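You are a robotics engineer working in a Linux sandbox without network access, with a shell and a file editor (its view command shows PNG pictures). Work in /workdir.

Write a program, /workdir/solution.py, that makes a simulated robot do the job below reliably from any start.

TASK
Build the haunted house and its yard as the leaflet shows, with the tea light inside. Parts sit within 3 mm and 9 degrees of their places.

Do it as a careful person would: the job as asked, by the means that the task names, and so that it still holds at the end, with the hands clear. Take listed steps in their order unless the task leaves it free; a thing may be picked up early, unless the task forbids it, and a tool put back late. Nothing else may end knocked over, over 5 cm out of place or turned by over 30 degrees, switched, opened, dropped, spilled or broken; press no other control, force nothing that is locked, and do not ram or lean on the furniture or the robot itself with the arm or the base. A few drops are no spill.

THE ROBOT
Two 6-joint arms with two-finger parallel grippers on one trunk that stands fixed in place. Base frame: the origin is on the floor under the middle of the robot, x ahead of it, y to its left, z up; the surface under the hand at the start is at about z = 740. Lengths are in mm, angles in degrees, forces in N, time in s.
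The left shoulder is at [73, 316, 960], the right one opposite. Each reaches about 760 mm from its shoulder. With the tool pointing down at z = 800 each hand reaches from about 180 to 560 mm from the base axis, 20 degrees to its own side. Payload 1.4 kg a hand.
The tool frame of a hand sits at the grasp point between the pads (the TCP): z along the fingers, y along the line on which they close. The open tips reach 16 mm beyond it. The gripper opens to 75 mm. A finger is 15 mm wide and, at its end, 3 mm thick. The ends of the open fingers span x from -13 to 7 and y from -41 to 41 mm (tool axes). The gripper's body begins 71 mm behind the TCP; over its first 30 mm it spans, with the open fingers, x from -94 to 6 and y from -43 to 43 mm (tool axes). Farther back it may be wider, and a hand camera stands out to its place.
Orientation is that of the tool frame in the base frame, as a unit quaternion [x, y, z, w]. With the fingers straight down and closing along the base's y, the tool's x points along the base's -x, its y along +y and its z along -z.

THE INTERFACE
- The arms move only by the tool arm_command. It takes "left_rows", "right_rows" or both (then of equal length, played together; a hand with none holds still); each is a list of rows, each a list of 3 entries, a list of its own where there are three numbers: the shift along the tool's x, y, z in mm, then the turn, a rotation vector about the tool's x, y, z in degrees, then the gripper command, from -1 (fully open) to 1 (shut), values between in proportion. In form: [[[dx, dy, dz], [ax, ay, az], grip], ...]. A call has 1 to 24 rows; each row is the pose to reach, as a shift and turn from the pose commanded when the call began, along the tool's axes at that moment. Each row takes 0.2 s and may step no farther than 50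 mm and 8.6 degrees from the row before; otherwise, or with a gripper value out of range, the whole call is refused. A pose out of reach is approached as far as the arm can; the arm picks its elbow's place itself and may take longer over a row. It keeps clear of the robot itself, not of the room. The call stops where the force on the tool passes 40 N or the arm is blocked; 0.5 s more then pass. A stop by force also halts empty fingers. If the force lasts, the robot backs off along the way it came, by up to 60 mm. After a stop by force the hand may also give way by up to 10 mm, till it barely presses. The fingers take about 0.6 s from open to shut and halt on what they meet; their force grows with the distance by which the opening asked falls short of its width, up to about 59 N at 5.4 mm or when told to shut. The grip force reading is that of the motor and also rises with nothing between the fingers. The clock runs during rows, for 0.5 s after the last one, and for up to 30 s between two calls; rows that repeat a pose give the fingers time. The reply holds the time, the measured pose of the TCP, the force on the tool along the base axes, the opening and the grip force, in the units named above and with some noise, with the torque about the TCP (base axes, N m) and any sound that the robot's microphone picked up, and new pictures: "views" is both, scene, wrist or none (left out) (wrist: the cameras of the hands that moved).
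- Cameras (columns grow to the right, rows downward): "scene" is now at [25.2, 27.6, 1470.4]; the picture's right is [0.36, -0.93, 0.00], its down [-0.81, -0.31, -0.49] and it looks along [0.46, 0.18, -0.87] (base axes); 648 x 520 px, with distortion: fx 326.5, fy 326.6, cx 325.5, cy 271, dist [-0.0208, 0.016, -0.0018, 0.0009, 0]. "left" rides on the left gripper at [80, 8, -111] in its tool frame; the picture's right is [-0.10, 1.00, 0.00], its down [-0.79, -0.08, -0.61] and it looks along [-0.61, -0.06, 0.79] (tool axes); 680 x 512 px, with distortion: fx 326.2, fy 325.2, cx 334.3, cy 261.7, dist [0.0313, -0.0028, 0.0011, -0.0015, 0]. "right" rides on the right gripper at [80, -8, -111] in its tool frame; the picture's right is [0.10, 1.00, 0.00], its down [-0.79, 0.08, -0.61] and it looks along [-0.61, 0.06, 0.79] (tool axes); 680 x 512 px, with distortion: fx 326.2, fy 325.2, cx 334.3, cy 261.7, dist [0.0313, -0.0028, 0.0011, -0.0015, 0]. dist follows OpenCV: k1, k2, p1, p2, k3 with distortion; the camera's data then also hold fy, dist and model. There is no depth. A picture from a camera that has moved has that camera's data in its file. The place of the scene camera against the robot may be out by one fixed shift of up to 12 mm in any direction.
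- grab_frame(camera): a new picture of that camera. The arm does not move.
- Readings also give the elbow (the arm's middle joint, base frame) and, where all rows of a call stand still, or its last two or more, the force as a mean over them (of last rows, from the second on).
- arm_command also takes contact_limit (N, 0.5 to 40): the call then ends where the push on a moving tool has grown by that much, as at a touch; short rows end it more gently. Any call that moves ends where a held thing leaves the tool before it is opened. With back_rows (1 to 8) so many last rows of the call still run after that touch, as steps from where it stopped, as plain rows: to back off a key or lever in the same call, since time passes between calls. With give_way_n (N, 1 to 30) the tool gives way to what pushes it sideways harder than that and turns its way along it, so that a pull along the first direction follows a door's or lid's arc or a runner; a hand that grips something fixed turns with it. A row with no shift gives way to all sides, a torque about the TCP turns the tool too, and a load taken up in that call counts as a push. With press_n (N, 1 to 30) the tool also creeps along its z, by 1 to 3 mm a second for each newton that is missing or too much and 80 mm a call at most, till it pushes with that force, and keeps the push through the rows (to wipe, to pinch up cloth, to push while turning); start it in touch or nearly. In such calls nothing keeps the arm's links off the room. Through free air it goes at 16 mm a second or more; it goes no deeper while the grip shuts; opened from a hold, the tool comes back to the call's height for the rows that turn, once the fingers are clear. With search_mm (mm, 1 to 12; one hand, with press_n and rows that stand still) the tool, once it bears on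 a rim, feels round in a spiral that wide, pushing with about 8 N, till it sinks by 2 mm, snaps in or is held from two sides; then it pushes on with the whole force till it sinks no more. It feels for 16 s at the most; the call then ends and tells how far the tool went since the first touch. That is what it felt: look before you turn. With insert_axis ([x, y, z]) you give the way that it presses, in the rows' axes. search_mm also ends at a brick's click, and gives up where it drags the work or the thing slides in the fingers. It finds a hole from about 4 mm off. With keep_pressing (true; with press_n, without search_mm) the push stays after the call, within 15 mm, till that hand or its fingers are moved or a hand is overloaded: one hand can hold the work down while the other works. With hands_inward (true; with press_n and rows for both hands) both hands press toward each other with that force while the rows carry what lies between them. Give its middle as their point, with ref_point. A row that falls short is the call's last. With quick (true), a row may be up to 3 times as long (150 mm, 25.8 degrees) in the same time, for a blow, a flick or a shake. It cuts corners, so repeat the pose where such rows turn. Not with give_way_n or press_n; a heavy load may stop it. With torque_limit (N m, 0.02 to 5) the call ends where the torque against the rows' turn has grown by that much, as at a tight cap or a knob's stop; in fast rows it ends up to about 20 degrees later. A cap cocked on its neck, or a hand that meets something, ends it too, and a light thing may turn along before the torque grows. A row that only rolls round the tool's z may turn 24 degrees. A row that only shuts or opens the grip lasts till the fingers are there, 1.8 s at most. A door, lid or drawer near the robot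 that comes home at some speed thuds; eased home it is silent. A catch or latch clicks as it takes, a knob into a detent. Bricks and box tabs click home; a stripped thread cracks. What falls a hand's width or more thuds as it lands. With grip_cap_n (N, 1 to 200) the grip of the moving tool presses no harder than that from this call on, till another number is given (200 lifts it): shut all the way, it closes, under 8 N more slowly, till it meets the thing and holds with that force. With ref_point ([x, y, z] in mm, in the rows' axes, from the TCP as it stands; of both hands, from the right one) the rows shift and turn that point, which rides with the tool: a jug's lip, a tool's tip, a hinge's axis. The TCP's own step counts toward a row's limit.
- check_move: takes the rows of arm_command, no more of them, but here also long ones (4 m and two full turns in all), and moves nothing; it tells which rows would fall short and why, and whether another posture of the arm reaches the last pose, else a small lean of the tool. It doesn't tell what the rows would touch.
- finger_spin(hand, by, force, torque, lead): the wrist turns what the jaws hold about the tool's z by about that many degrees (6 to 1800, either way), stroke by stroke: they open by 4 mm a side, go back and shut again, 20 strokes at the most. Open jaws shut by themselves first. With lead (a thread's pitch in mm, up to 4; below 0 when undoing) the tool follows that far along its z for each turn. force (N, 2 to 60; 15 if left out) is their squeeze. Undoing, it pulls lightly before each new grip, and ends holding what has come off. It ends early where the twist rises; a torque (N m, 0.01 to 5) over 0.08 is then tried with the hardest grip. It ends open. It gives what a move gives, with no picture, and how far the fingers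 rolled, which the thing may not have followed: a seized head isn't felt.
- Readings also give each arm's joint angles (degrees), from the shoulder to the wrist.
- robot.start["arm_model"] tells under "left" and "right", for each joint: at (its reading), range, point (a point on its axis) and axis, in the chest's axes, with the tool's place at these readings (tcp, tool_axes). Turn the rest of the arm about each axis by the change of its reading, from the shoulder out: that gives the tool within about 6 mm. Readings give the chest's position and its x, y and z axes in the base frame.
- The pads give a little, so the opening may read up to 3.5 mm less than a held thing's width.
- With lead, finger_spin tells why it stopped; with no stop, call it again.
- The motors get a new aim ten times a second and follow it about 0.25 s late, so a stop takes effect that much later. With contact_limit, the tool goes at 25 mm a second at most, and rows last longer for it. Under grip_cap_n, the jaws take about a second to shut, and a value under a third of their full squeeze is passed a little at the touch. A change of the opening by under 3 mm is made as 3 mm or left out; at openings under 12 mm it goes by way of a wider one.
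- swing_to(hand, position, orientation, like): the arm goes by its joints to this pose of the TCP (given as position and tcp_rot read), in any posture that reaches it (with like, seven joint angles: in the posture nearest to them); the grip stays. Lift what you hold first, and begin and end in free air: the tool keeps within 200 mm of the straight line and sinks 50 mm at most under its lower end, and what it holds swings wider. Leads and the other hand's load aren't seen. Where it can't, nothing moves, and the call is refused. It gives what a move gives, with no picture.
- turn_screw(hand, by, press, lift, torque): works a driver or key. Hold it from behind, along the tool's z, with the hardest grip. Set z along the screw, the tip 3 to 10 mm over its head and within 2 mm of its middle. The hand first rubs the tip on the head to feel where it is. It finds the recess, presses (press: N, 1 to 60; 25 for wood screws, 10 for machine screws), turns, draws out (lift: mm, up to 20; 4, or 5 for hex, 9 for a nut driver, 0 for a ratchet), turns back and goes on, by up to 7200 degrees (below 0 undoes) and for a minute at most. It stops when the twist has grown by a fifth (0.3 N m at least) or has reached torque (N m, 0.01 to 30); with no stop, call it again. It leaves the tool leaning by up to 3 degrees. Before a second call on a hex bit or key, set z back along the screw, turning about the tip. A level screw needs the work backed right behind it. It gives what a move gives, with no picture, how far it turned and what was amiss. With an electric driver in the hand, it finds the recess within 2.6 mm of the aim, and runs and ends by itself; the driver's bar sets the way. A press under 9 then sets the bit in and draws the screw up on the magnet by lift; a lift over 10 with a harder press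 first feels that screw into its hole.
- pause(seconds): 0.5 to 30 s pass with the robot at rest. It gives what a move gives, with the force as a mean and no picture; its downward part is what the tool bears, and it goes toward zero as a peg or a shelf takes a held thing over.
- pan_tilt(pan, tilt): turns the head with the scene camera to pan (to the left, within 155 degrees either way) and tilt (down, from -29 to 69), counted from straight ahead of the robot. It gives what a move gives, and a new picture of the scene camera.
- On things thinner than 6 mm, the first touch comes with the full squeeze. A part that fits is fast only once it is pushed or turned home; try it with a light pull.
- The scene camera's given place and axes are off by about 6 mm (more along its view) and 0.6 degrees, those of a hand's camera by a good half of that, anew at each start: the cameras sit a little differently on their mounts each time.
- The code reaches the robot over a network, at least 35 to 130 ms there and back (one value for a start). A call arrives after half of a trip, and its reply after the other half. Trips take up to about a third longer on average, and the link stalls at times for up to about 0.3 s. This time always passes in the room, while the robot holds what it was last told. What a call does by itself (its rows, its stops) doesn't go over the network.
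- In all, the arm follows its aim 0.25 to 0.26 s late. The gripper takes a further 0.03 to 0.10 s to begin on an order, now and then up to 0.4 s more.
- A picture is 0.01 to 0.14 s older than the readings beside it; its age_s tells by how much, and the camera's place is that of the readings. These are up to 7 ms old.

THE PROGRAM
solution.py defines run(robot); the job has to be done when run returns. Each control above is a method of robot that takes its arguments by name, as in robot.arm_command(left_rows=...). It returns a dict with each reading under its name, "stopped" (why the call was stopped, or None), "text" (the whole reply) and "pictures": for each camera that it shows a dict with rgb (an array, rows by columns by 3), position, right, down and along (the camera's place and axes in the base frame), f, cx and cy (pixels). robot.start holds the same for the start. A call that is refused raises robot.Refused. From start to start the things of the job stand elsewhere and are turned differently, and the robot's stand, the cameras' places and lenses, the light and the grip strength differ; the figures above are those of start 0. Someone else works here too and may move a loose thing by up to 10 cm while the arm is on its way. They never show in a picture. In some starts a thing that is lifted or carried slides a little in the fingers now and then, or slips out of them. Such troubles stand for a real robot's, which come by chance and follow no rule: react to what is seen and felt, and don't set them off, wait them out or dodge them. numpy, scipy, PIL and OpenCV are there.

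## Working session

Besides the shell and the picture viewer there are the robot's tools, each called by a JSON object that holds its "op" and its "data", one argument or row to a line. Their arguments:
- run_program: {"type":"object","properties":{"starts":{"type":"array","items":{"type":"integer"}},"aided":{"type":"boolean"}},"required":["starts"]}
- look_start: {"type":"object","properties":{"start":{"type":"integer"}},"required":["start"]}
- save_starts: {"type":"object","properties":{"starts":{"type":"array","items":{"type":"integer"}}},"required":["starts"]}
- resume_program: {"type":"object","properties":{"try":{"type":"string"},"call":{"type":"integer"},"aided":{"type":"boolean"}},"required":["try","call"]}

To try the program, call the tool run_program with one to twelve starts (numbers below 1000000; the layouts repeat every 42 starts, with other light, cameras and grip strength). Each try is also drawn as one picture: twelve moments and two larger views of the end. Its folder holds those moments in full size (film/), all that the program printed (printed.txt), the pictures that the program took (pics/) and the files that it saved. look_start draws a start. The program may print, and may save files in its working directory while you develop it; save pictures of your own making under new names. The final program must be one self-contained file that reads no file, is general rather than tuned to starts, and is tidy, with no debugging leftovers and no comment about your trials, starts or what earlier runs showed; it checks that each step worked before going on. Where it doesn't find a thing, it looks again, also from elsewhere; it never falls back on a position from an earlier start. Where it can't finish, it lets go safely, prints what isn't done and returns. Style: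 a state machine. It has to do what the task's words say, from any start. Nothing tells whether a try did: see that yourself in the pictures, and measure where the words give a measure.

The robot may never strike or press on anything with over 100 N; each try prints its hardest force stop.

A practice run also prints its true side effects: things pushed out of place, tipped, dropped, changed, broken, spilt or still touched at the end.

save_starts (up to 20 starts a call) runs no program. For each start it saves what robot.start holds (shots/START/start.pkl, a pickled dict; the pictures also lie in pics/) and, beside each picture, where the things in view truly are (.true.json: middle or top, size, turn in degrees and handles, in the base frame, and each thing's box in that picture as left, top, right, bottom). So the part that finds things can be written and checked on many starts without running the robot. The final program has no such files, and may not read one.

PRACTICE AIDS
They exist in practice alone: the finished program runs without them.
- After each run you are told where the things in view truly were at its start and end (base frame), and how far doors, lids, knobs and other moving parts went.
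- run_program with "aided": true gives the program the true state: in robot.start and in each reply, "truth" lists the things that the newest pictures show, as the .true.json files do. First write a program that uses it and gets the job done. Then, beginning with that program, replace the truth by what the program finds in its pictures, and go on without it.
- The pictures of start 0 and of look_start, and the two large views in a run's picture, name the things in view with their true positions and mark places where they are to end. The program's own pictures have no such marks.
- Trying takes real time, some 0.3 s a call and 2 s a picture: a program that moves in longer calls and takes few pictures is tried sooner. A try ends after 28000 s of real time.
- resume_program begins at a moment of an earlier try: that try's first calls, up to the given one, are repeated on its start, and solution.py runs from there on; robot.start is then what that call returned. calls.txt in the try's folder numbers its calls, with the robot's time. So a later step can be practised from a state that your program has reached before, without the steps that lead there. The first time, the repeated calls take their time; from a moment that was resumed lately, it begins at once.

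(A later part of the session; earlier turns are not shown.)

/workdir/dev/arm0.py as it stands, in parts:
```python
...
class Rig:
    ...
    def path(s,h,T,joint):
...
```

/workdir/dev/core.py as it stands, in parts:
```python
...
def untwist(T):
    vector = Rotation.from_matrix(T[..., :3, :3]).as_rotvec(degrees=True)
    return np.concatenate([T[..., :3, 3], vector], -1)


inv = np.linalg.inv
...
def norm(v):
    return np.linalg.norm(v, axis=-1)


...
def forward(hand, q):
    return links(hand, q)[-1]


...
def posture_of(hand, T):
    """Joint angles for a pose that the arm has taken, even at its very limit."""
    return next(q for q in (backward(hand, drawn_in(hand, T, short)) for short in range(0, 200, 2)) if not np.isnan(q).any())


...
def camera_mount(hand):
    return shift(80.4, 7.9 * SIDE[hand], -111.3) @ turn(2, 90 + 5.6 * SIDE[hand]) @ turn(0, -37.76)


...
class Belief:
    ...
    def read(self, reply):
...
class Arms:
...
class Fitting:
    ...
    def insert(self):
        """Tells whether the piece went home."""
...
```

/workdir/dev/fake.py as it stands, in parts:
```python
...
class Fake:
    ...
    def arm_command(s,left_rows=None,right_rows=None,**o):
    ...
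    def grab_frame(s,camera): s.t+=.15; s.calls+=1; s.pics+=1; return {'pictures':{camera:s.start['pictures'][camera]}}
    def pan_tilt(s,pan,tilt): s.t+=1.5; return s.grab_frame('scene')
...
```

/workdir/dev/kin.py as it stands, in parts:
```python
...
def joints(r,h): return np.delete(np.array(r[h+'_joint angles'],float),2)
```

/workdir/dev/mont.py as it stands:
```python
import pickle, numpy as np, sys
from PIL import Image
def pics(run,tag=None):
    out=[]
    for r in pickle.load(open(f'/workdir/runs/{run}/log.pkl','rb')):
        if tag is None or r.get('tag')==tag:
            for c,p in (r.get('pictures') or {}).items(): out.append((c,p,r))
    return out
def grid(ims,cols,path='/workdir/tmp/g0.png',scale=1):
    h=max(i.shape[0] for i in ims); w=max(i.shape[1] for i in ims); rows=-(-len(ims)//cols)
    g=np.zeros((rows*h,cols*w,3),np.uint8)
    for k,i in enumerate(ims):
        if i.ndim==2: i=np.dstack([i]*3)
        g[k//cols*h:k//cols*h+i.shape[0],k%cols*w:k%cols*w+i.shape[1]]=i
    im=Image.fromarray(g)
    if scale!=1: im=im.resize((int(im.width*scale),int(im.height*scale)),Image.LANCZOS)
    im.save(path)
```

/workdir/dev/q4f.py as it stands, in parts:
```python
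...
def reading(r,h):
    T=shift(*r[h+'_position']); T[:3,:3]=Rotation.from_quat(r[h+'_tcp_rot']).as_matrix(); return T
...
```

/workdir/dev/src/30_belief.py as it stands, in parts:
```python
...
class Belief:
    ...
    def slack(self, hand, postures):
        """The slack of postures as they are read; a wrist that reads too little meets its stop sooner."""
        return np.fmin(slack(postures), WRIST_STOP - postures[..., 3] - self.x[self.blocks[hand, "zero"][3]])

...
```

View /workdir/tmp/s610.png

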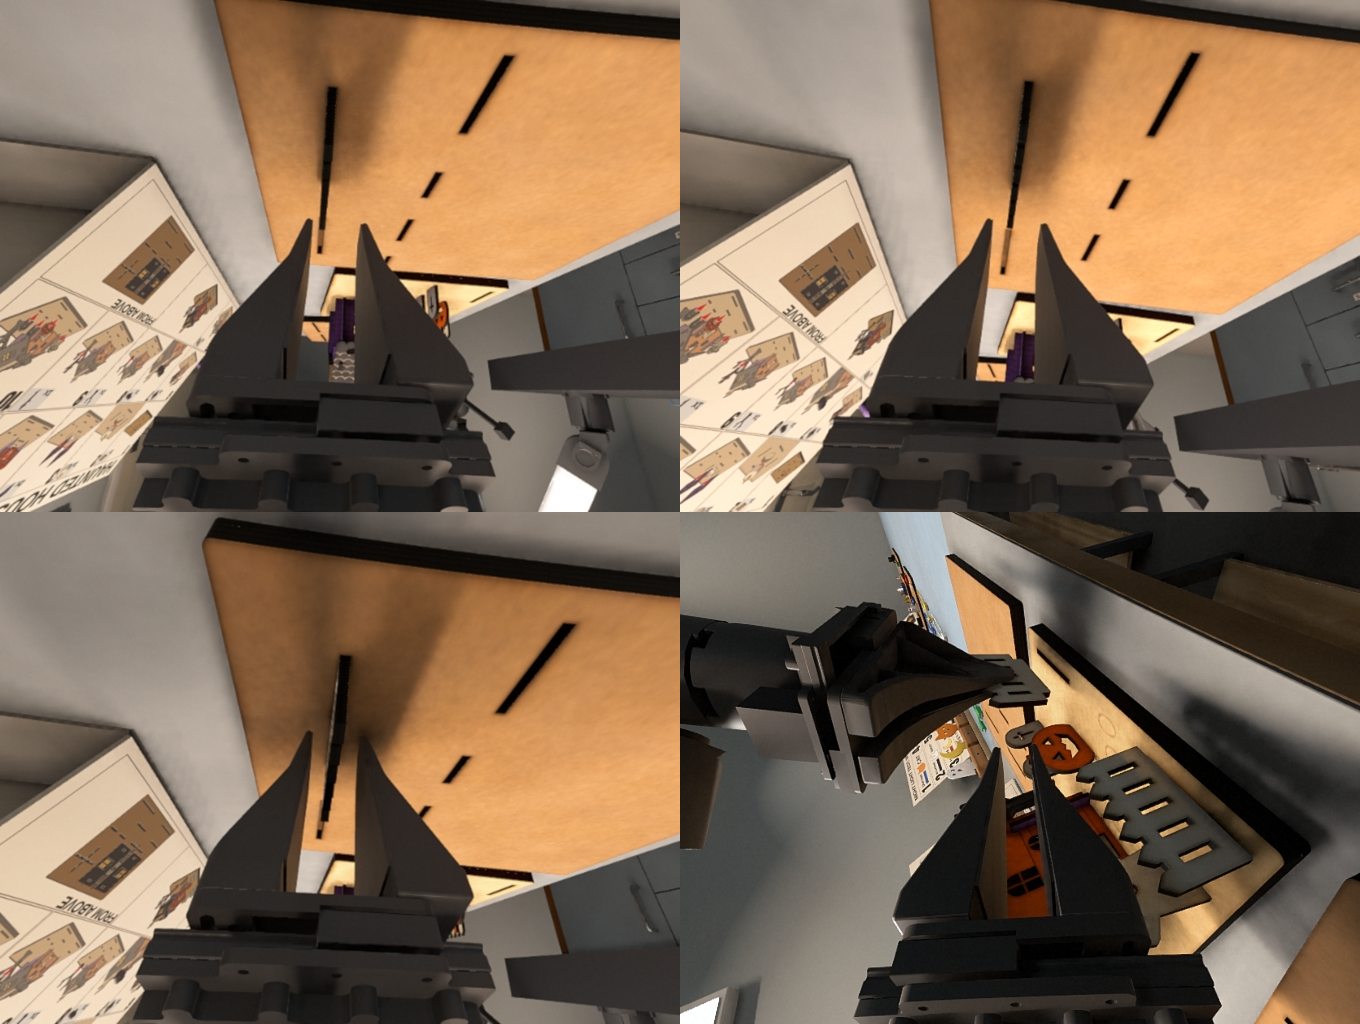

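```bash
cd /workdir/dev; cat > t_force.py <<'E'
import pickle,glob,numpy as np
rows=[]
for f in sorted(glob.glob('/workdir/runs/0[34]*_start*/calls.pkl')):
    try: L=pickle.load(open(f,'rb'))
    except Exception as e: continue
    for n,k,kw,r in L:
        if r.get('stopped'): print('STOP',f.split('/')[3],n,str(r['stopped'])[:90])
        if k!='arm_command': continue
        for h in('left','right'):
            if h+'_rows' in kw: rows.append((np.linalg.norm(r[h+'_contact_force']),f.split('/')[3],n,h,np.round(r[h+'_contact_force']),np.round(r[h+'_joint angles']),np.round(r[h+'_position'])))
rows.sort(key=lambda r:-r[0]); print(len(rows))
for r in rows[:25]: print(f'{r[0]:.0f}',*r[1:])
F=np.array([r[0] for r in rows]); Q=np.array([r[5] for r in rows])
for j in (3,5,4):
    print('joint',j)
    e=np.percentile(Q[:,j],[0,0.3,1,3,10,30,70,90,97,99,100])
    for a,b in zip(e,e[1:]):
        m=(Q[:,j]>=a)&(Q[:,j]<=b); print(f'  {a:.0f}..{b:.0f} n {m.sum()} mean {F[m].mean():.1f} p99 {np.percentile(F[m],99):.1f} max {F[m].max():.0f}')
E
python3 t_force.py; sed -n 99,180p core.py
```

```text
30304
17 035_start439 158 right [-14. -10.  -1.] [ 38.  68.   0.  33.  15.  47. -20.] [536. 200. 944.]
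16 035_start449 435 right [-14.  -8.   2.] [ 32.  70.   0.  48.   1.  45. -25.] [573. 148. 859.]
16 037_start527 436 left [-9. 14.  3.] [ 58.  72.   0.  45.  12.  65. -20.] [ 362. -299.  800.]
16 035_start439 163 right [-13. -10.  -1.] [ 38.  69.   0.  34.  14.  46. -21.] [537. 198. 926.]
16 037_start535 614 right [-16.   2.  -1.] [ -7.  68.   0.  42.  64. 109.  82.] [ 588. -378.  786.]
16 035_start442 599 right [-16.  -4.   1.] [ 19.  68.   0.  47.  44.  52. -68.] [584. -47. 786.]
16 041_start562 545 left [-11.  11.   1.] [ 43.  68.   0.  49.  23.  54. -36.] [ 467. -183.  810.]
16 037_start538 251 left [-8. 14. -1.] [ 59.  65.   0.  42.  47.  76. -26.] [ 341. -205.  820.]
16 041_start562 446 left [-12.  10.  -3.] [ 36.  56.   0.  46.  48. 112.  33.] [550.  -8. 890.]
16 030_start356 144 right [-15.  -4.  -2.] [ 20.  60.   0.  44.  33.  26. -45.] [576.  32. 938.]
16 037_start512 520 left [-10.  12.   1.] [ 48.  75.   0.  36.  24.  59. -33.] [ 460. -235.  815.]
16 037_start522 15 right [-10. -11.  -4.] [ 46.  51.   0.  45.  77. 102.   2.] [404.   9. 920.]
16 030_start356 558 left [-10.  12.   2.] [ 47.  71.   0.  42.  20.  57. -29.] [ 453. -227.  815.]
16 035_start439 717 right [ -7. -13.   5.] [ 59.  65.   0.  56.  20.  75. -22.] [356. 247. 787.]
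15 030_start347 147 left [-15.   0.  -2.] [  2.  67.   0.  34.  76.  71. -88.] [587. 267. 834.]
15 041_start562 153 left [-14.  -3.  -4.] [-10.  54.   0.  41.  81.  76. -84.] [549. 392. 907.]
15 036_start480 649 right [-15.  -2.  -2.] [  4.  64.   0.  40.  76. 120.  85.] [ 568. -311.  833.]
15 035_start442 597 right [-15.  -4.   1.] [ 18.  68.   0.  48.  44.  52. -67.] [584. -50. 787.]
15 030_start377 166 left [-15.   1.   1.] [ -1.  68.   0.  45.  65. 128. -94.] [580. 447. 839.]
15 030_start373 535 left [-13.   7.   3.] [ 30.  71.   0.  41.  44.  52. -49.] [524. -60. 788.]
15 030_start347 144 left [15.  0. -1.] [  2.  67.   0.  38.  72.  71. -88.] [588. 266. 816.]
15 041_start556 482 left [12. -9. -1.] [ 36.  73.   0.  37.  33.  52. -36.] [ 517. -139.  813.]
15 036_start480 231 left [-2. -2. 15.] [ -4.  58.   0.  42.  70.  94. -90.] [590. 391. 884.]
15 036_start480 534 right [-13.  -7.   3.] [ 30.  70.   0.  42.  58.  61. -69.] [506.  10. 776.]
15 031_start429 160 left [-10.  11.  -4.] [ 49.  53.   0.  41.  78.  83. -38.] [377. -58. 913.]
joint 3
  19..34 n 110 mean 7.3 p99 16.1 max 17
  34..39 n 280 mean 6.8 p99 15.2 max 16
  39..44 n 654 mean 6.2 p99 15.1 max 16
  44..54 n 2518 mean 5.7 p99 14.5 max 16
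  54..71 n 6310 mean 4.5 p99 12.9 max 16
  71..101 n 12571 mean 3.4 p99 10.1 max 14
  101..126 n 6325 mean 2.8 p99 8.1 max 14
  126..143 n 2279 mean 2.7 p99 8.5 max 12
  143..154 n 728 mean 2.8 p99 6.8 max 8
  154..169 n 348 mean 3.1 p99 7.1 max 9
joint 5
  9..20 n 107 mean 3.5 p99 11.2 max 14
  20..26 n 250 mean 3.7 p99 12.7 max 16
  26..36 n 673 mean 3.8 p99 12.8 max 16
  36..53 n 2282 mean 3.8 p99 13.6 max 17
  53..76 n 6248 mean 3.8 p99 13.5 max 16
  76..91 n 13019 mean 3.5 p99 12.2 max 16
  91..104 n 7089 mean 3.8 p99 13.0 max 16
  104..118 n 2187 mean 3.9 p99 13.1 max 16
  118..128 n 653 mean 4.0 p99 13.6 max 15
  128..166 n 317 mean 4.0 p99 13.6 max 15
joint 4
  -81..-64 n 94 mean 2.5 p99 5.1 max 6
  -64..-42 n 242 mean 2.6 p99 5.8 max 6
  -42..-16 n 653 mean 3.0 p99 8.2 max 12
  -16..10 n 2153 mean 3.3 p99 11.0 max 16
  10..33 n 6305 mean 3.4 p99 11.9 max 17
  33..60 n 12830 mean 3.6 p99 12.5 max 16
  60..70 n 6599 mean 4.0 p99 13.5 max 16
  70..76 n 2503 mean 4.4 p99 14.0 max 15
  76..80 n 857 mean 5.2 p99 14.3 max 16
  80..88 n 366 mean 5.6 p99 14.0 max 15
# The robot
# --------------------------------------------------------------------------

SIDE = {"left": 1.0, "right": -1.0}
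OTHER = {"left": "right", "right": "left"}
SHOULDER = np.array([60.0, 300.0, 960.0])
SHOULDER_OUT, UPPER_ARM, FOREARM, ELBOW_OUT, WRIST = 20.0, 264.0, 245.0, 60.0, 73.7
HAND = np.array([44.1, 0.0, 166.5])
JOINT_RANGE = np.array([[-148, 173], [-88, 118], [2, 175], [-88, 88], [2, 178], [-118, 118.0]])
FULL_OPENING = 75.0
DOWN = turn(1, 180)


def links(hand, q):
    """Frames of the six joints and of the tool, for one posture or rows of them."""
    s, q = SIDE[hand], np.asarray(q, float)
    steps = (shift(*SHOULDER * (1, s, 1)) @ turn(2, -s * q[..., 0]),
             shift(x=SHOULDER_OUT) @ turn(1, q[..., 1]),
             shift(z=UPPER_ARM) @ turn(1, q[..., 2]),
             shift(-ELBOW_OUT, 0, FOREARM) @ turn(1, q[..., 3]),
             shift(z=WRIST) @ turn(0, s * (90 - q[..., 4])),
             turn(2, -s * q[..., 5]),
             shift(*HAND))
    frames = [steps[0]]
    for step in steps[1:]:
        frames.append(frames[-1] @ step)
    return frames


def forward(hand, q):
    return links(hand, q)[-1]


def backward(hand, T):
    """Joint angles for a tool pose or an array of them; NaN where it is too far."""
    s = SIDE[hand]
    wrist = T[..., :3, 3] - T[..., :3, 0] * HAND[0] - T[..., :3, 2] * HAND[2] - SHOULDER * (1, s, 1)
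    azimuth = np.arctan2(wrist[..., 1], wrist[..., 0])
    cos, sin = np.cos(azimuth), np.sin(azimuth)
    sideways = cos[..., None] * T[..., 1, :3] - sin[..., None] * T[..., 0, :3]
    pitch = np.arctan2(cos * T[..., 0, 2] + sin * T[..., 1, 2], T[..., 2, 2]) % (2 * math.pi)
    lean, roll = np.arcsin(np.clip(-sideways[..., 2], -1, 1)), np.arctan2(sideways[..., 0], sideways[..., 1])
    out = np.hypot(wrist[..., 0], wrist[..., 1]) - SHOULDER_OUT - WRIST * np.sin(pitch)
    up = wrist[..., 2] - WRIST * np.cos(pitch)
    fore = math.hypot(FOREARM, ELBOW_OUT)
    cosine = (out**2 + up**2 - UPPER_ARM**2 - fore**2) / (2 * UPPER_ARM * fore)
    bend = np.arccos(np.where(abs(cosine) <= 1, cosine, np.nan))
    shoulder = np.arctan2(out, up) - np.arctan2(fore * np.sin(bend), UPPER_ARM + fore * cosine)
    elbow = bend + math.atan2(ELBOW_OUT, FOREARM)
    return np.degrees(np.stack([-s * azimuth, shoulder, elbow, pitch - shoulder - elbow, math.pi / 2 - s * lean, -s * roll], -1))


def drawn_in(hand, T, distance):
    """A tool pose, shifted toward the shoulder."""
    return shift(*distance * unit(SHOULDER * (1, SIDE[hand], 1) - apply(T, [-HAND])[0])) @ T


def posture_of(hand, T):
    """Joint angles for a pose that the arm has taken, even at its very limit."""
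    return next(q for q in (backward(hand, drawn_in(hand, T, short)) for short in range(0, 200, 2)) if not np.isnan(q).any())


def slack(q):
    """Degrees left to the nearest joint stop, or half the millimetres to a stretched arm; negative out of reach."""
    room = np.minimum(q - JOINT_RANGE[:, 0], JOINT_RANGE[:, 1] - q).min(-1)
    bend = q[..., 2] - math.degrees(math.atan2(ELBOW_OUT, FOREARM))
    return np.nan_to_num(np.minimum(room, (0.0196 * bend * abs(bend) - 1) / 2), nan=-90.0)


def hand_weight_torques(hand, q):
    """About the four joints that the hand's weight bends."""
    frames = links(hand, q)
    middle = apply(frames[-1], [(-35, 0, -110)])[..., 0, :]
    axes = [frames[j][..., :3, 1] for j in (1, 2, 3)] + [-SIDE[hand] * frames[4][..., :3, 0]]
    return np.stack([(axis * np.cross(middle - frames[j + 1][..., :3, 3], (0, 0, -0.012))).sum(-1)
                     for j, axis in enumerate(axes)], -1)


def camera_mount(hand):
    return shift(80.4, 7.9 * SIDE[hand], -111.3) @ turn(2, 90 + 5.6 * SIDE[hand]) @ turn(0, -37.76)
```

```bash
cd /workdir; cp solution.py dev/final_042.py; cat > solution.py <<'E'
def run(robot):
    s = robot.start
    print(s.get('text', '')[:1500])
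    for k in s:
        if k.startswith('right') or k in ('t', 'stopped'): print(k, s[k])
    r = robot.pause(seconds=1)
    print({k: r[k] for k in r if k.startswith('right')})
    robot.pan_tilt(pan=-25, tilt=50)
    robot.grab_frame(camera='right')
E
```

```text
(no output)
```

{"op": "resume_program", "data": {
  "try": "042_start610",
  "call": 584
}}

```text
start 610: the program ran to its end; ended at 949 s after 3 calls; force stops 1, the hardest at 40 N; side effects: none; picture: runs/043_start610/film.png
truly, at the start (base frame, mm): yard base middle [535.0, 162.0, 746.0], turned -92.0 degrees; side wall middle [442.0, 499.0, 783.0], turned -91.0 degrees; side wall middle [440.0, 363.0, 783.0], turned -91.0 degrees; window gable middle [600.0, 360.0, 805.0], turned -91.0 degrees; door gable middle [602.0, 496.0, 805.0], turned -91.0 degrees; chimney ridge middle [377.0, 486.0, 775.0], turned -91.0 degrees; bat cutout middle [375.0, 352.0, 765.0], turned -91.0 degrees; forked tree middle [517.0, 490.0, 800.0], turned -91.0 degrees; tall tree middle [515.0, 370.0, 805.0], turned -91.0 degrees; gravestone cutout middle [513.0, -6.0, 768.0], turned -88.0 degrees; gravestone cutout middle [517.0, -141.0, 768.0], turned -88.0 degrees; ghost cutout middle [515.0, -76.0, 777.0], turned -88.0 degrees; yard pumpkin middle [519.0, -208.0, 770.0], turned -88.0 degrees; picket fence middle [584.0, -48.0, 767.0], turned -88.0 degrees; picket fence middle [588.0, -168.0, 767.0], turned -88.0 degrees; roof board middle [334.0, -11.0, 762.0], turned 177.0 degrees
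truly, at the end (base frame, mm): yard base middle [452.0, 164.0, 746.0], turned -91.0 degrees; side wall middle [495.0, 240.0, 783.0], turned -1.0 degrees; side wall middle [494.0, 156.0, 783.0], turned -1.0 degrees; window gable middle [536.0, 198.0, 806.0], turned -91.0 degrees; door gable middle [452.0, 199.0, 806.0], turned -91.0 degrees; chimney ridge middle [485.0, 198.0, 875.0], turned -1.0 degrees; bat cutout middle [432.0, 199.0, 880.0], turned -91.0 degrees; forked tree middle [506.0, 89.0, 800.0], turned -91.0 degrees; tall tree middle [506.0, 89.0, 813.0], turned 0.0 degrees; gravestone cutout middle [433.0, 116.0, 768.0], turned -91.0 degrees; gravestone cutout middle [433.0, 72.0, 768.0], turned -91.0 degrees; ghost cutout middle [401.0, 250.0, 777.0], turned -91.0 degrees; yard pumpkin middle [394.0, 142.0, 770.0], turned -91.0 degrees; picket fence middle [357.0, 235.0, 768.0], turned -91.0 degrees; picket fence middle [588.0, -168.0, 767.0], turned -88.0 degrees; roof board middle [494.0, 158.0, 848.0], turned -91.0 degrees
t: 946.0
left_position: [308.0, 311.1, 823.9]
left_tcp_rot: [-0.556, 0.669, -0.493, -0.02]
left_contact_force: [0.4, 0.3, 0.3]
left_moment: [0.0, -0.03, 0.02]
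left_grip_width: 12.9
left_gripper_force: 0.1
left_joint angles: [-41.3, 29.2, 0.0, 142.1, 15.2, 31.2, 34.5]
left_elbow: [171.9, 398.1, 1190.9]
right_position: [597.5, -184.0, 804.2]
right_tcp_rot: [0.694, -0.667, -0.175, -0.207]
right_contact_force: [7.2, -0.1, -1.1]
right_moment: [-0.03, 0.02, 0.03]
right_grip_width: 21.1
right_gripper_force: 0.1
right_joint angles: [7.2, 73.8, 0.0, 27.9, 71.7, 59.2, -83.3]
right_elbow: [330.9, -266.0, 1034.0]
right joints allow a turn about the tool's z of: [0.0, -30.0]
chest position: [-0.1, 0.2, 960.1]
chest axes: [[1.0, 0.0, 0.0], [0.0, 1.0, 0.0], [0.0, 0.0, 1.0]]
head pan, tilt: [20.8, 53.8]
stops so far: 1, the hardest at 40 N
stopped in row 1 (right hand): the force on the tool passed its limit at 40 N (the readings are from after the stop); the commanded pose is now the measured one
stopped stopped in row 1 (right hand): the force on the tool passed its limit at 40 N (the readings are from after the stop); the commanded pose is now the measured one
t 946.0
right_position [597.5, -184.0, 804.2]
right_tcp_rot [0.694, -0.667, -0.175, -0.207]
right_contact_force [7.2, -0.1, -1.1]
right_moment [-0.03, 0.02, 0.03]
right_grip_width 21.1
right_gripper_force 0.1
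right_joint angles [7.2, 73.8, 0.0, 27.9, 71.7, 59.2, -83.3]
right_elbow [330.9, -266.0, 1034.0]
right joints allow a turn about the tool's z of [0.0, -30.0]
{'right_position': [595.2, -184.7, 801.4], 'right_tcp_rot': [0.693, -0.668, -0.179, -0.202], 'right_contact_force': [10.7, 0.9, -0.7], 'right_mean force': [11.54, 0.79, -1.16], 'right_moment': [0.01, 0.09, 0.03], 'right_grip_width': 21.1, 'right_gripper_force': 0.0, 'right_joint angles': [7.2, 74.3, 0.0, 27.5, 72.3, 59.2, -83.3], 'right_elbow': [332.0, -265.9, 1031.0]}
```

```bash
cd /workdir; cp dev/final_042.py solution.py; cd dev; ls ../runs/043_start610/pics | tail -6; python3 - <<'E'
from load import *
import json
for n in ('624','630','632'):
    j=json.load(open(f'/workdir/runs/042_start610/pics/{n}_right.json'))
    C=np.eye(4); C[:3,0]=j['right']; C[:3,1]=j['down']; C[:3,2]=j['along']; C[:3,3]=j['position']
    T=C@inv(camera_mount('right')); q=posture_of('right',T)
    print(n,np.round(T[:3,3]),np.round(q,1),'slack',np.round(slack(q),1))
E
cat src/30_belief.py | sed -n 60,161p
```

```text
633_scene.json
633_scene.png
634_right.json
634_right.png
624 [ 588. -186.  834.] [  7.1  66.5  35.8  70.6  59.3 -82.5] slack 4.3
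630 [ 589. -175.  839.] [ 11.4  66.1  34.3  70.7  69.5 -79.6] slack 3.6
632 [ 590. -165.  784.] [ 12.5  68.1  42.9  59.6  69.8 -78.1] slack 7.8
    def put(self, name, parent, pose, spread):
        """Believe a thing to be at a pose in its parent's frame."""
        self.things[name] = Thing(kind_of(name), parent, pose)
        self.restart(name, spread)

    def attach(self, name, parent, spread):
        self.put(name, parent, inv(self.pose(parent)) @ self.pose(name), spread)

    def children(self, parent):
        return [name for name, thing in self.things.items() if thing.parent == parent]

    def read(self, reply):
        for hand, arm in self.arms.items():
            if hand + "_position" not in reply:
                continue
            reading = shift(*reply[hand + "_position"])
            reading[:3, :3] = Rotation.from_quat(reply[hand + "_tcp_rot"]).as_matrix()
            joints = np.delete(np.array(reply[hand + "_joint angles"], float), 2)
            if arm.joints is not None:
                self._follow(hand, joints - arm.joints)
            arm.reading, arm.joints = reading, joints
            arm.opening = reply[hand + "_grip_width"]

    def _follow(self, hand, moved):
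        """A moving arm takes up its backlash and forgets its last small errors."""
        arm = self.arms[hand]
        arm.play = float(np.clip(arm.play - moved[0], -BACKLASH, BACKLASH))
        kept = np.exp(-np.maximum(abs(moved) - 0.1, 0) / 3 - max(norm(moved) - 0.2, 0) / 25)
        at = self.blocks[hand, "wobble"]
        self.x[at] *= kept
        self.P[at] *= kept[:, None]
        self.P[:, at] *= kept
        self.P[at, at] += (1 - kept**2) * np.square(ARM_ERRORS["wobble"])

    def joint_errors(self, hand, q, x, play):
        part = {block: x[..., self.blocks[hand, block]] for block in ARM_ERRORS}
        errors = part["zero"] + part["wobble"] + part["gain"] * np.radians(q - MIDDLE_POSTURE)
        errors[..., 0] += play
        errors[..., 1:5] += part["sag"] * hand_weight_torques(hand, q)
        return errors

    def stand(self, hand, x):
        shoulder = shift(*SHOULDER * (1, SIDE[hand], 1))
        return shoulder @ twist(x[..., self.blocks[hand, "stand"]]) @ inv(shoulder)

    def correction(self, hand, q, x=None, play=0.0):
        """The pose that turns a tool reading at this posture into the tool's true pose."""
        x = self.x if x is None else x
        return self.stand(hand, x) @ forward(hand, q + self.joint_errors(hand, q, x, play)) @ inv(forward(hand, q))

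    def tools(self, hand, postures):
        """Where the tool truly is when the joints read so."""
        return self.stand(hand, self.x) @ forward(hand, postures + self.joint_errors(hand, postures, self.x, 0.0))

    def postures(self, hand, tools):
        """About what the joints read when the tool is truly at these poses."""
        return backward(hand, inv(self.stand(hand, self.x)) @ tools) - self.x[self.blocks[hand, "zero"]]

    def posture(self, hand, tool):
        """Just what they read at one pose."""
        q = self.postures(hand, tool)
        return q + self.x[self.blocks[hand, "zero"]] - self.joint_errors(hand, q, self.x, self.arms[hand].play)

    def slack(self, hand, postures):
        """The slack of postures as they are read; a wrist that reads too little meets its stop sooner."""
        return np.fmin(slack(postures), WRIST_STOP - postures[..., 3] - self.x[self.blocks[hand, "zero"][3]])

    def pose(self, name, x=None):
        """True pose of a thing or a tool in the room; rows of states give an array of poses."""
        x = self.x if x is None else x
        if name is None:
            return np.eye(4)
        if name in SIDE:
            arm = self.arms[name]
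            return self.correction(name, arm.joints, x, arm.play) @ arm.reading
        return self.pose(self.things[name].parent, x) @ self.local(name, x)

    def local(self, name, x=None):
        return self.things[name].nominal @ twist((self.x if x is None else x)[..., self.blocks[name]])

    def mount(self, hand, x=None):
        return camera_mount(hand) @ twist((self.x if x is None else x)[..., self.blocks[hand, "mount"]])

    def camera(self, picture, x=None):
        x = self.x if x is None else x
        if picture.camera in SIDE:
            return self.pose(picture.camera, x) @ self.mount(picture.camera, x)
        return picture.given @ twist(x[..., self.blocks["scene", "mount"]])

    def predict(self, relation):
        """A pose that depends on the state: its value, Jacobian and covariance."""
        poses = relation(np.vstack([self.x, self.x + 1e-3 * np.eye(len(self.x))]))
        H = untwist(inv(poses[0]) @ poses[1:]).T / 1e-3
        return poses[0], H, H @ self.P @ H.T + np.diag([1e-3] * 3 + [1e-4] * 3)

    def learn(self, relation, H, prior, found, posterior):
        """Take over the pose and covariance that a measurement gave for a relation."""
        gain = self.P @ H.T @ inv(prior)
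        for _ in range(3):
            self.x = self.x + gain @ untwist(inv(relation(self.x)) @ found)
        self.P = self.P - gain @ (prior - posterior) @ gain.T
        self.P = (self.P + self.P.T) / 2
```

```bash
cd /workdir; cat > solution.py <<'E'
def run(robot):
    s = robot.start
    for k in s:
        if k.startswith('right') or k in ('t', 'stopped') or 'reach' in k: print(k, s[k])
    r = robot.pause(seconds=1)
    print({k: r[k] for k in r if k.startswith('right')})
E
```

```text
(no output)
```

{"op": "resume_program", "data": {
  "try": "042_start610",
  "call": 583
}}

```text
start 610: the program ran to its end; ended at 946 s after 1 calls; force stops 1, the hardest at 40 N; side effects: none; picture: runs/044_start610/film.png
truly, at the start (base frame, mm): yard base middle [535.0, 162.0, 746.0], turned -92.0 degrees; side wall middle [442.0, 499.0, 783.0], turned -91.0 degrees; side wall middle [440.0, 363.0, 783.0], turned -91.0 degrees; window gable middle [600.0, 360.0, 805.0], turned -91.0 degrees; door gable middle [602.0, 496.0, 805.0], turned -91.0 degrees; chimney ridge middle [377.0, 486.0, 775.0], turned -91.0 degrees; bat cutout middle [375.0, 352.0, 765.0], turned -91.0 degrees; forked tree middle [517.0, 490.0, 800.0], turned -91.0 degrees; tall tree middle [515.0, 370.0, 805.0], turned -91.0 degrees; gravestone cutout middle [513.0, -6.0, 768.0], turned -88.0 degrees; gravestone cutout middle [517.0, -141.0, 768.0], turned -88.0 degrees; ghost cutout middle [515.0, -76.0, 777.0], turned -88.0 degrees; yard pumpkin middle [519.0, -208.0, 770.0], turned -88.0 degrees; picket fence middle [584.0, -48.0, 767.0], turned -88.0 degrees; picket fence middle [588.0, -168.0, 767.0], turned -88.0 degrees; roof board middle [334.0, -11.0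, 762.0], turned 177.0 degrees
truly, at the end (base frame, mm): yard base middle [452.0, 164.0, 746.0], turned -91.0 degrees; side wall middle [495.0, 240.0, 783.0], turned -1.0 degrees; side wall middle [494.0, 156.0, 783.0], turned -1.0 degrees; window gable middle [536.0, 198.0, 806.0], turned -91.0 degrees; door gable middle [452.0, 199.0, 806.0], turned -91.0 degrees; chimney ridge middle [485.0, 198.0, 875.0], turned -1.0 degrees; bat cutout middle [432.0, 199.0, 880.0], turned -91.0 degrees; forked tree middle [506.0, 89.0, 800.0], turned -91.0 degrees; tall tree middle [506.0, 89.0, 813.0], turned 0.0 degrees; gravestone cutout middle [433.0, 116.0, 768.0], turned -91.0 degrees; gravestone cutout middle [433.0, 72.0, 768.0], turned -91.0 degrees; ghost cutout middle [401.0, 250.0, 777.0], turned -91.0 degrees; yard pumpkin middle [394.0, 142.0, 770.0], turned -91.0 degrees; picket fence middle [357.0, 235.0, 768.0], turned -91.0 degrees; picket fence middle [587.0, -168.0, 767.0], turned -88.0 degrees; roof board middle [494.0, 158.0, 848.0], turned -91.0 degrees
stopped None
t 945.3
right_position [601.2, -183.5, 814.1]
right_tcp_rot [0.695, -0.665, -0.169, -0.214]
right_contact_force [-6.4, -0.6, -5.3]
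right_moment [0.09, -0.61, 0.02]
right_grip_width 21.1
right_gripper_force 0.1
right_joint angles [7.2, 73.4, 0.0, 26.7, 72.2, 59.2, -83.2]
right_elbow [330.9, -266.0, 1035.0]
right joints allow a turn about the tool's z of [0.0, -30.0]
{'right_position': [599.4, -184.2, 806.1], 'right_tcp_rot': [0.694, -0.667, -0.172, -0.21], 'right_contact_force': [8.4, 1.5, -1.7], 'right_mean force': [-33.85, -2.59, -6.33], 'right_moment': [-0.01, 0.0, -0.04], 'right_grip_width': 21.1, 'right_gripper_force': 0.1, 'right_joint angles': [7.2, 73.6, 0.0, 28.0, 71.3, 59.2, -83.2], 'right_elbow': [330.9, -266.2, 1033.9]}
```

View /workdir/runs/043_start610/pics/633_scene.png

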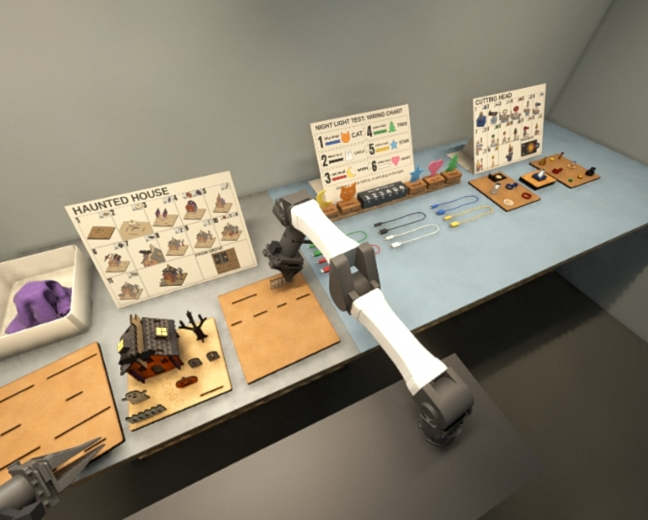

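```bash
cd /workdir; cat > solution.py <<'E'
import sys; sys.path.insert(0,'/workdir/dev')
from load import *
def run(robot):
    b=Belief(); A=Arms(robot,b,np.random.default_rng(0)); h='right'
    def show(tag,r):
        q=posture_of(h,A.aims[h]); a=b.arms[h]
        print(tag,'cmd',np.round(A.aims[h][:3,3]),'q',np.round(q[1:4],1),'| got',np.round(a.reading[:3,3]),np.round(a.joints[1:4],1),'F',r.get('right_contact_force'),r.get('stopped'),[r[k] for k in r if 'reach' in k])
    q0=np.array([7.2,55,45,72,59.2,-83.2]); aim=forward(h,q0)
    r=robot.swing_to(hand=h,position=aim[:3,3].tolist(),like=np.insert(q0,2,0).tolist(),orientation=Rotation.from_matrix(aim[:3,:3]).as_quat().tolist())
    b.read(r); A.aims[h]=aim; show('swing',r)
    for e in (38,34,31,28,26,24,22,20,18,16,24,34):
        q=q0.copy(); q[1]+= (45-e)*0.49; q[2]=e; q[3]=q0[1:4].sum()-q[1]-q[2]
        T=forward(h,q); st=untwist(inv(A.aims[h])@T)
        rows=[[ (st[:3]*k/2).tolist(),(st[3:]*k/2).tolist(),0.44] for k in (1,2)]
        r=robot.arm_command(right_rows=rows); b.read(r); A.aims[h]=T; show(e,r)
        if r['stopped']: A.aims[h]=b.arms[h].reading
E
```

```text
(no output)
```

{"op": "resume_program", "data": {
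  "try": "042_start610",
  "call": 584
}}

```text
start 610: the program ran to its end; ended at 960 s after 13 calls; force stops 3, the hardest at 40 N; side effects: none; picture: runs/045_start610/film.png
truly, at the start (base frame, mm): yard base middle [535.0, 162.0, 746.0], turned -92.0 degrees; side wall middle [442.0, 499.0, 783.0], turned -91.0 degrees; side wall middle [440.0, 363.0, 783.0], turned -91.0 degrees; window gable middle [600.0, 360.0, 805.0], turned -91.0 degrees; door gable middle [602.0, 496.0, 805.0], turned -91.0 degrees; chimney ridge middle [377.0, 486.0, 775.0], turned -91.0 degrees; bat cutout middle [375.0, 352.0, 765.0], turned -91.0 degrees; forked tree middle [517.0, 490.0, 800.0], turned -91.0 degrees; tall tree middle [515.0, 370.0, 805.0], turned -91.0 degrees; gravestone cutout middle [513.0, -6.0, 768.0], turned -88.0 degrees; gravestone cutout middle [517.0, -141.0, 768.0], turned -88.0 degrees; ghost cutout middle [515.0, -76.0, 777.0], turned -88.0 degrees; yard pumpkin middle [519.0, -208.0, 770.0], turned -88.0 degrees; picket fence middle [584.0, -48.0, 767.0], turned -88.0 degrees; picket fence middle [588.0, -168.0, 767.0], turned -88.0 degrees; roof board middle [334.0, -11.0, 762.0], turned 177.0 degrees
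truly, at the end (base frame, mm): yard base middle [452.0, 164.0, 746.0], turned -91.0 degrees; side wall middle [495.0, 240.0, 783.0], turned -1.0 degrees; side wall middle [494.0, 156.0, 783.0], turned -1.0 degrees; window gable middle [536.0, 198.0, 806.0], turned -91.0 degrees; door gable middle [452.0, 199.0, 806.0], turned -91.0 degrees; chimney ridge middle [485.0, 198.0, 875.0], turned -1.0 degrees; bat cutout middle [432.0, 199.0, 880.0], turned -91.0 degrees; forked tree middle [506.0, 89.0, 800.0], turned -91.0 degrees; tall tree middle [506.0, 89.0, 813.0], turned 0.0 degrees; gravestone cutout middle [433.0, 116.0, 768.0], turned -91.0 degrees; gravestone cutout middle [433.0, 72.0, 768.0], turned -91.0 degrees; ghost cutout middle [401.0, 250.0, 777.0], turned -91.0 degrees; yard pumpkin middle [394.0, 142.0, 770.0], turned -91.0 degrees; picket fence middle [357.0, 235.0, 768.0], turned -91.0 degrees; picket fence middle [588.0, -168.0, 767.0], turned -88.0 degrees; roof board middle [494.0, 158.0, 848.0], turned -91.0 degrees
swing cmd [ 566. -188.  890.] q [55. 45. 72.] | got [ 562. -190.  889.] [56.1 43.1 74.5] F [10.3, -0.1, 1.4] None []
38 cmd [ 573. -187.  893.] q [58.4 38.  75.6] | got [ 578. -187.  903.] [57.3 38.1 74.6] F [1.1, -0.4, 0.7] None []
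34 cmd [ 576. -187.  894.] q [60.4 34.  77.6] | got [ 577. -187.  894.] [59.8 35.1 76.7] F [-6.8, 0.0, -2.1] None []
31 cmd [ 578. -186.  895.] q [61.9 31.  79.1] | got [ 579. -187.  896.] [60.9 32.7 77.9] F [-5.7, -0.5, -0.9] None []
28 cmd [ 580. -186.  895.] q [63.3 28.  80.7] | got [ 589. -186.  897.] [62.  30.5 77. ] F [-11.6, 0.0, -3.4] None []
26 cmd [ 581. -186.  896.] q [64.3 26.  81.7] | got [ 597. -184.  902.] [62.6 28.5 76.3] F [-14.8, -1.4, -3.1] None []
24 cmd [ 582. -186.  896.] q [65.3 24.  82.7] | got [ 608. -183.  903.] [63.8 26.5 74.8] F [-12.7, -0.8, -4.3] None []
22 cmd [ 583. -186.  896.] q [66.3 22.  83.7] | got [ 609. -183.  904.] [63.8 26.3 74.8] F [-11.9, -1.2, -5.1] None []
20 cmd [ 583. -186.  896.] q [67.2 20.  84.8] | got [ 609. -183.  888.] [64.8 27.7 73.5] F [-35.2, -2.1, -12.2] None []
18 cmd [ 584. -186.  896.] q [68.2 18.  85.8] | got [ 613. -183.  880.] [66.1 27.1 72.5] F [10.9, 0.1, 0.4] stopped in row 2 (right hand): the force on the tool passed its limit at 40 N (the readings are from after the stop); the commanded pose is now the measured one []
16 cmd [ 584. -186.  896.] q [69.2 16.  86.8] | got [ 614. -182.  893.] [64.4 27.8 72.3] F [-38.4, -2.6, -11.5] stopped in row 2 (right hand): the force on the tool passed its limit at 40 N (the readings are from after the stop); the commanded pose is now the measured one []
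24 cmd [ 582. -186.  896.] q [65.3 24.  82.7] | got [ 600. -184.  892.] [64.5 27.1 76.2] F [7.3, 0.7, -0.8] None []
34 cmd [ 576. -187.  894.] q [60.4 34.  77.6] | got [ 573. -187.  883.] [61.2 34.8 77.5] F [14.4, 0.5, 0.7] None []
```

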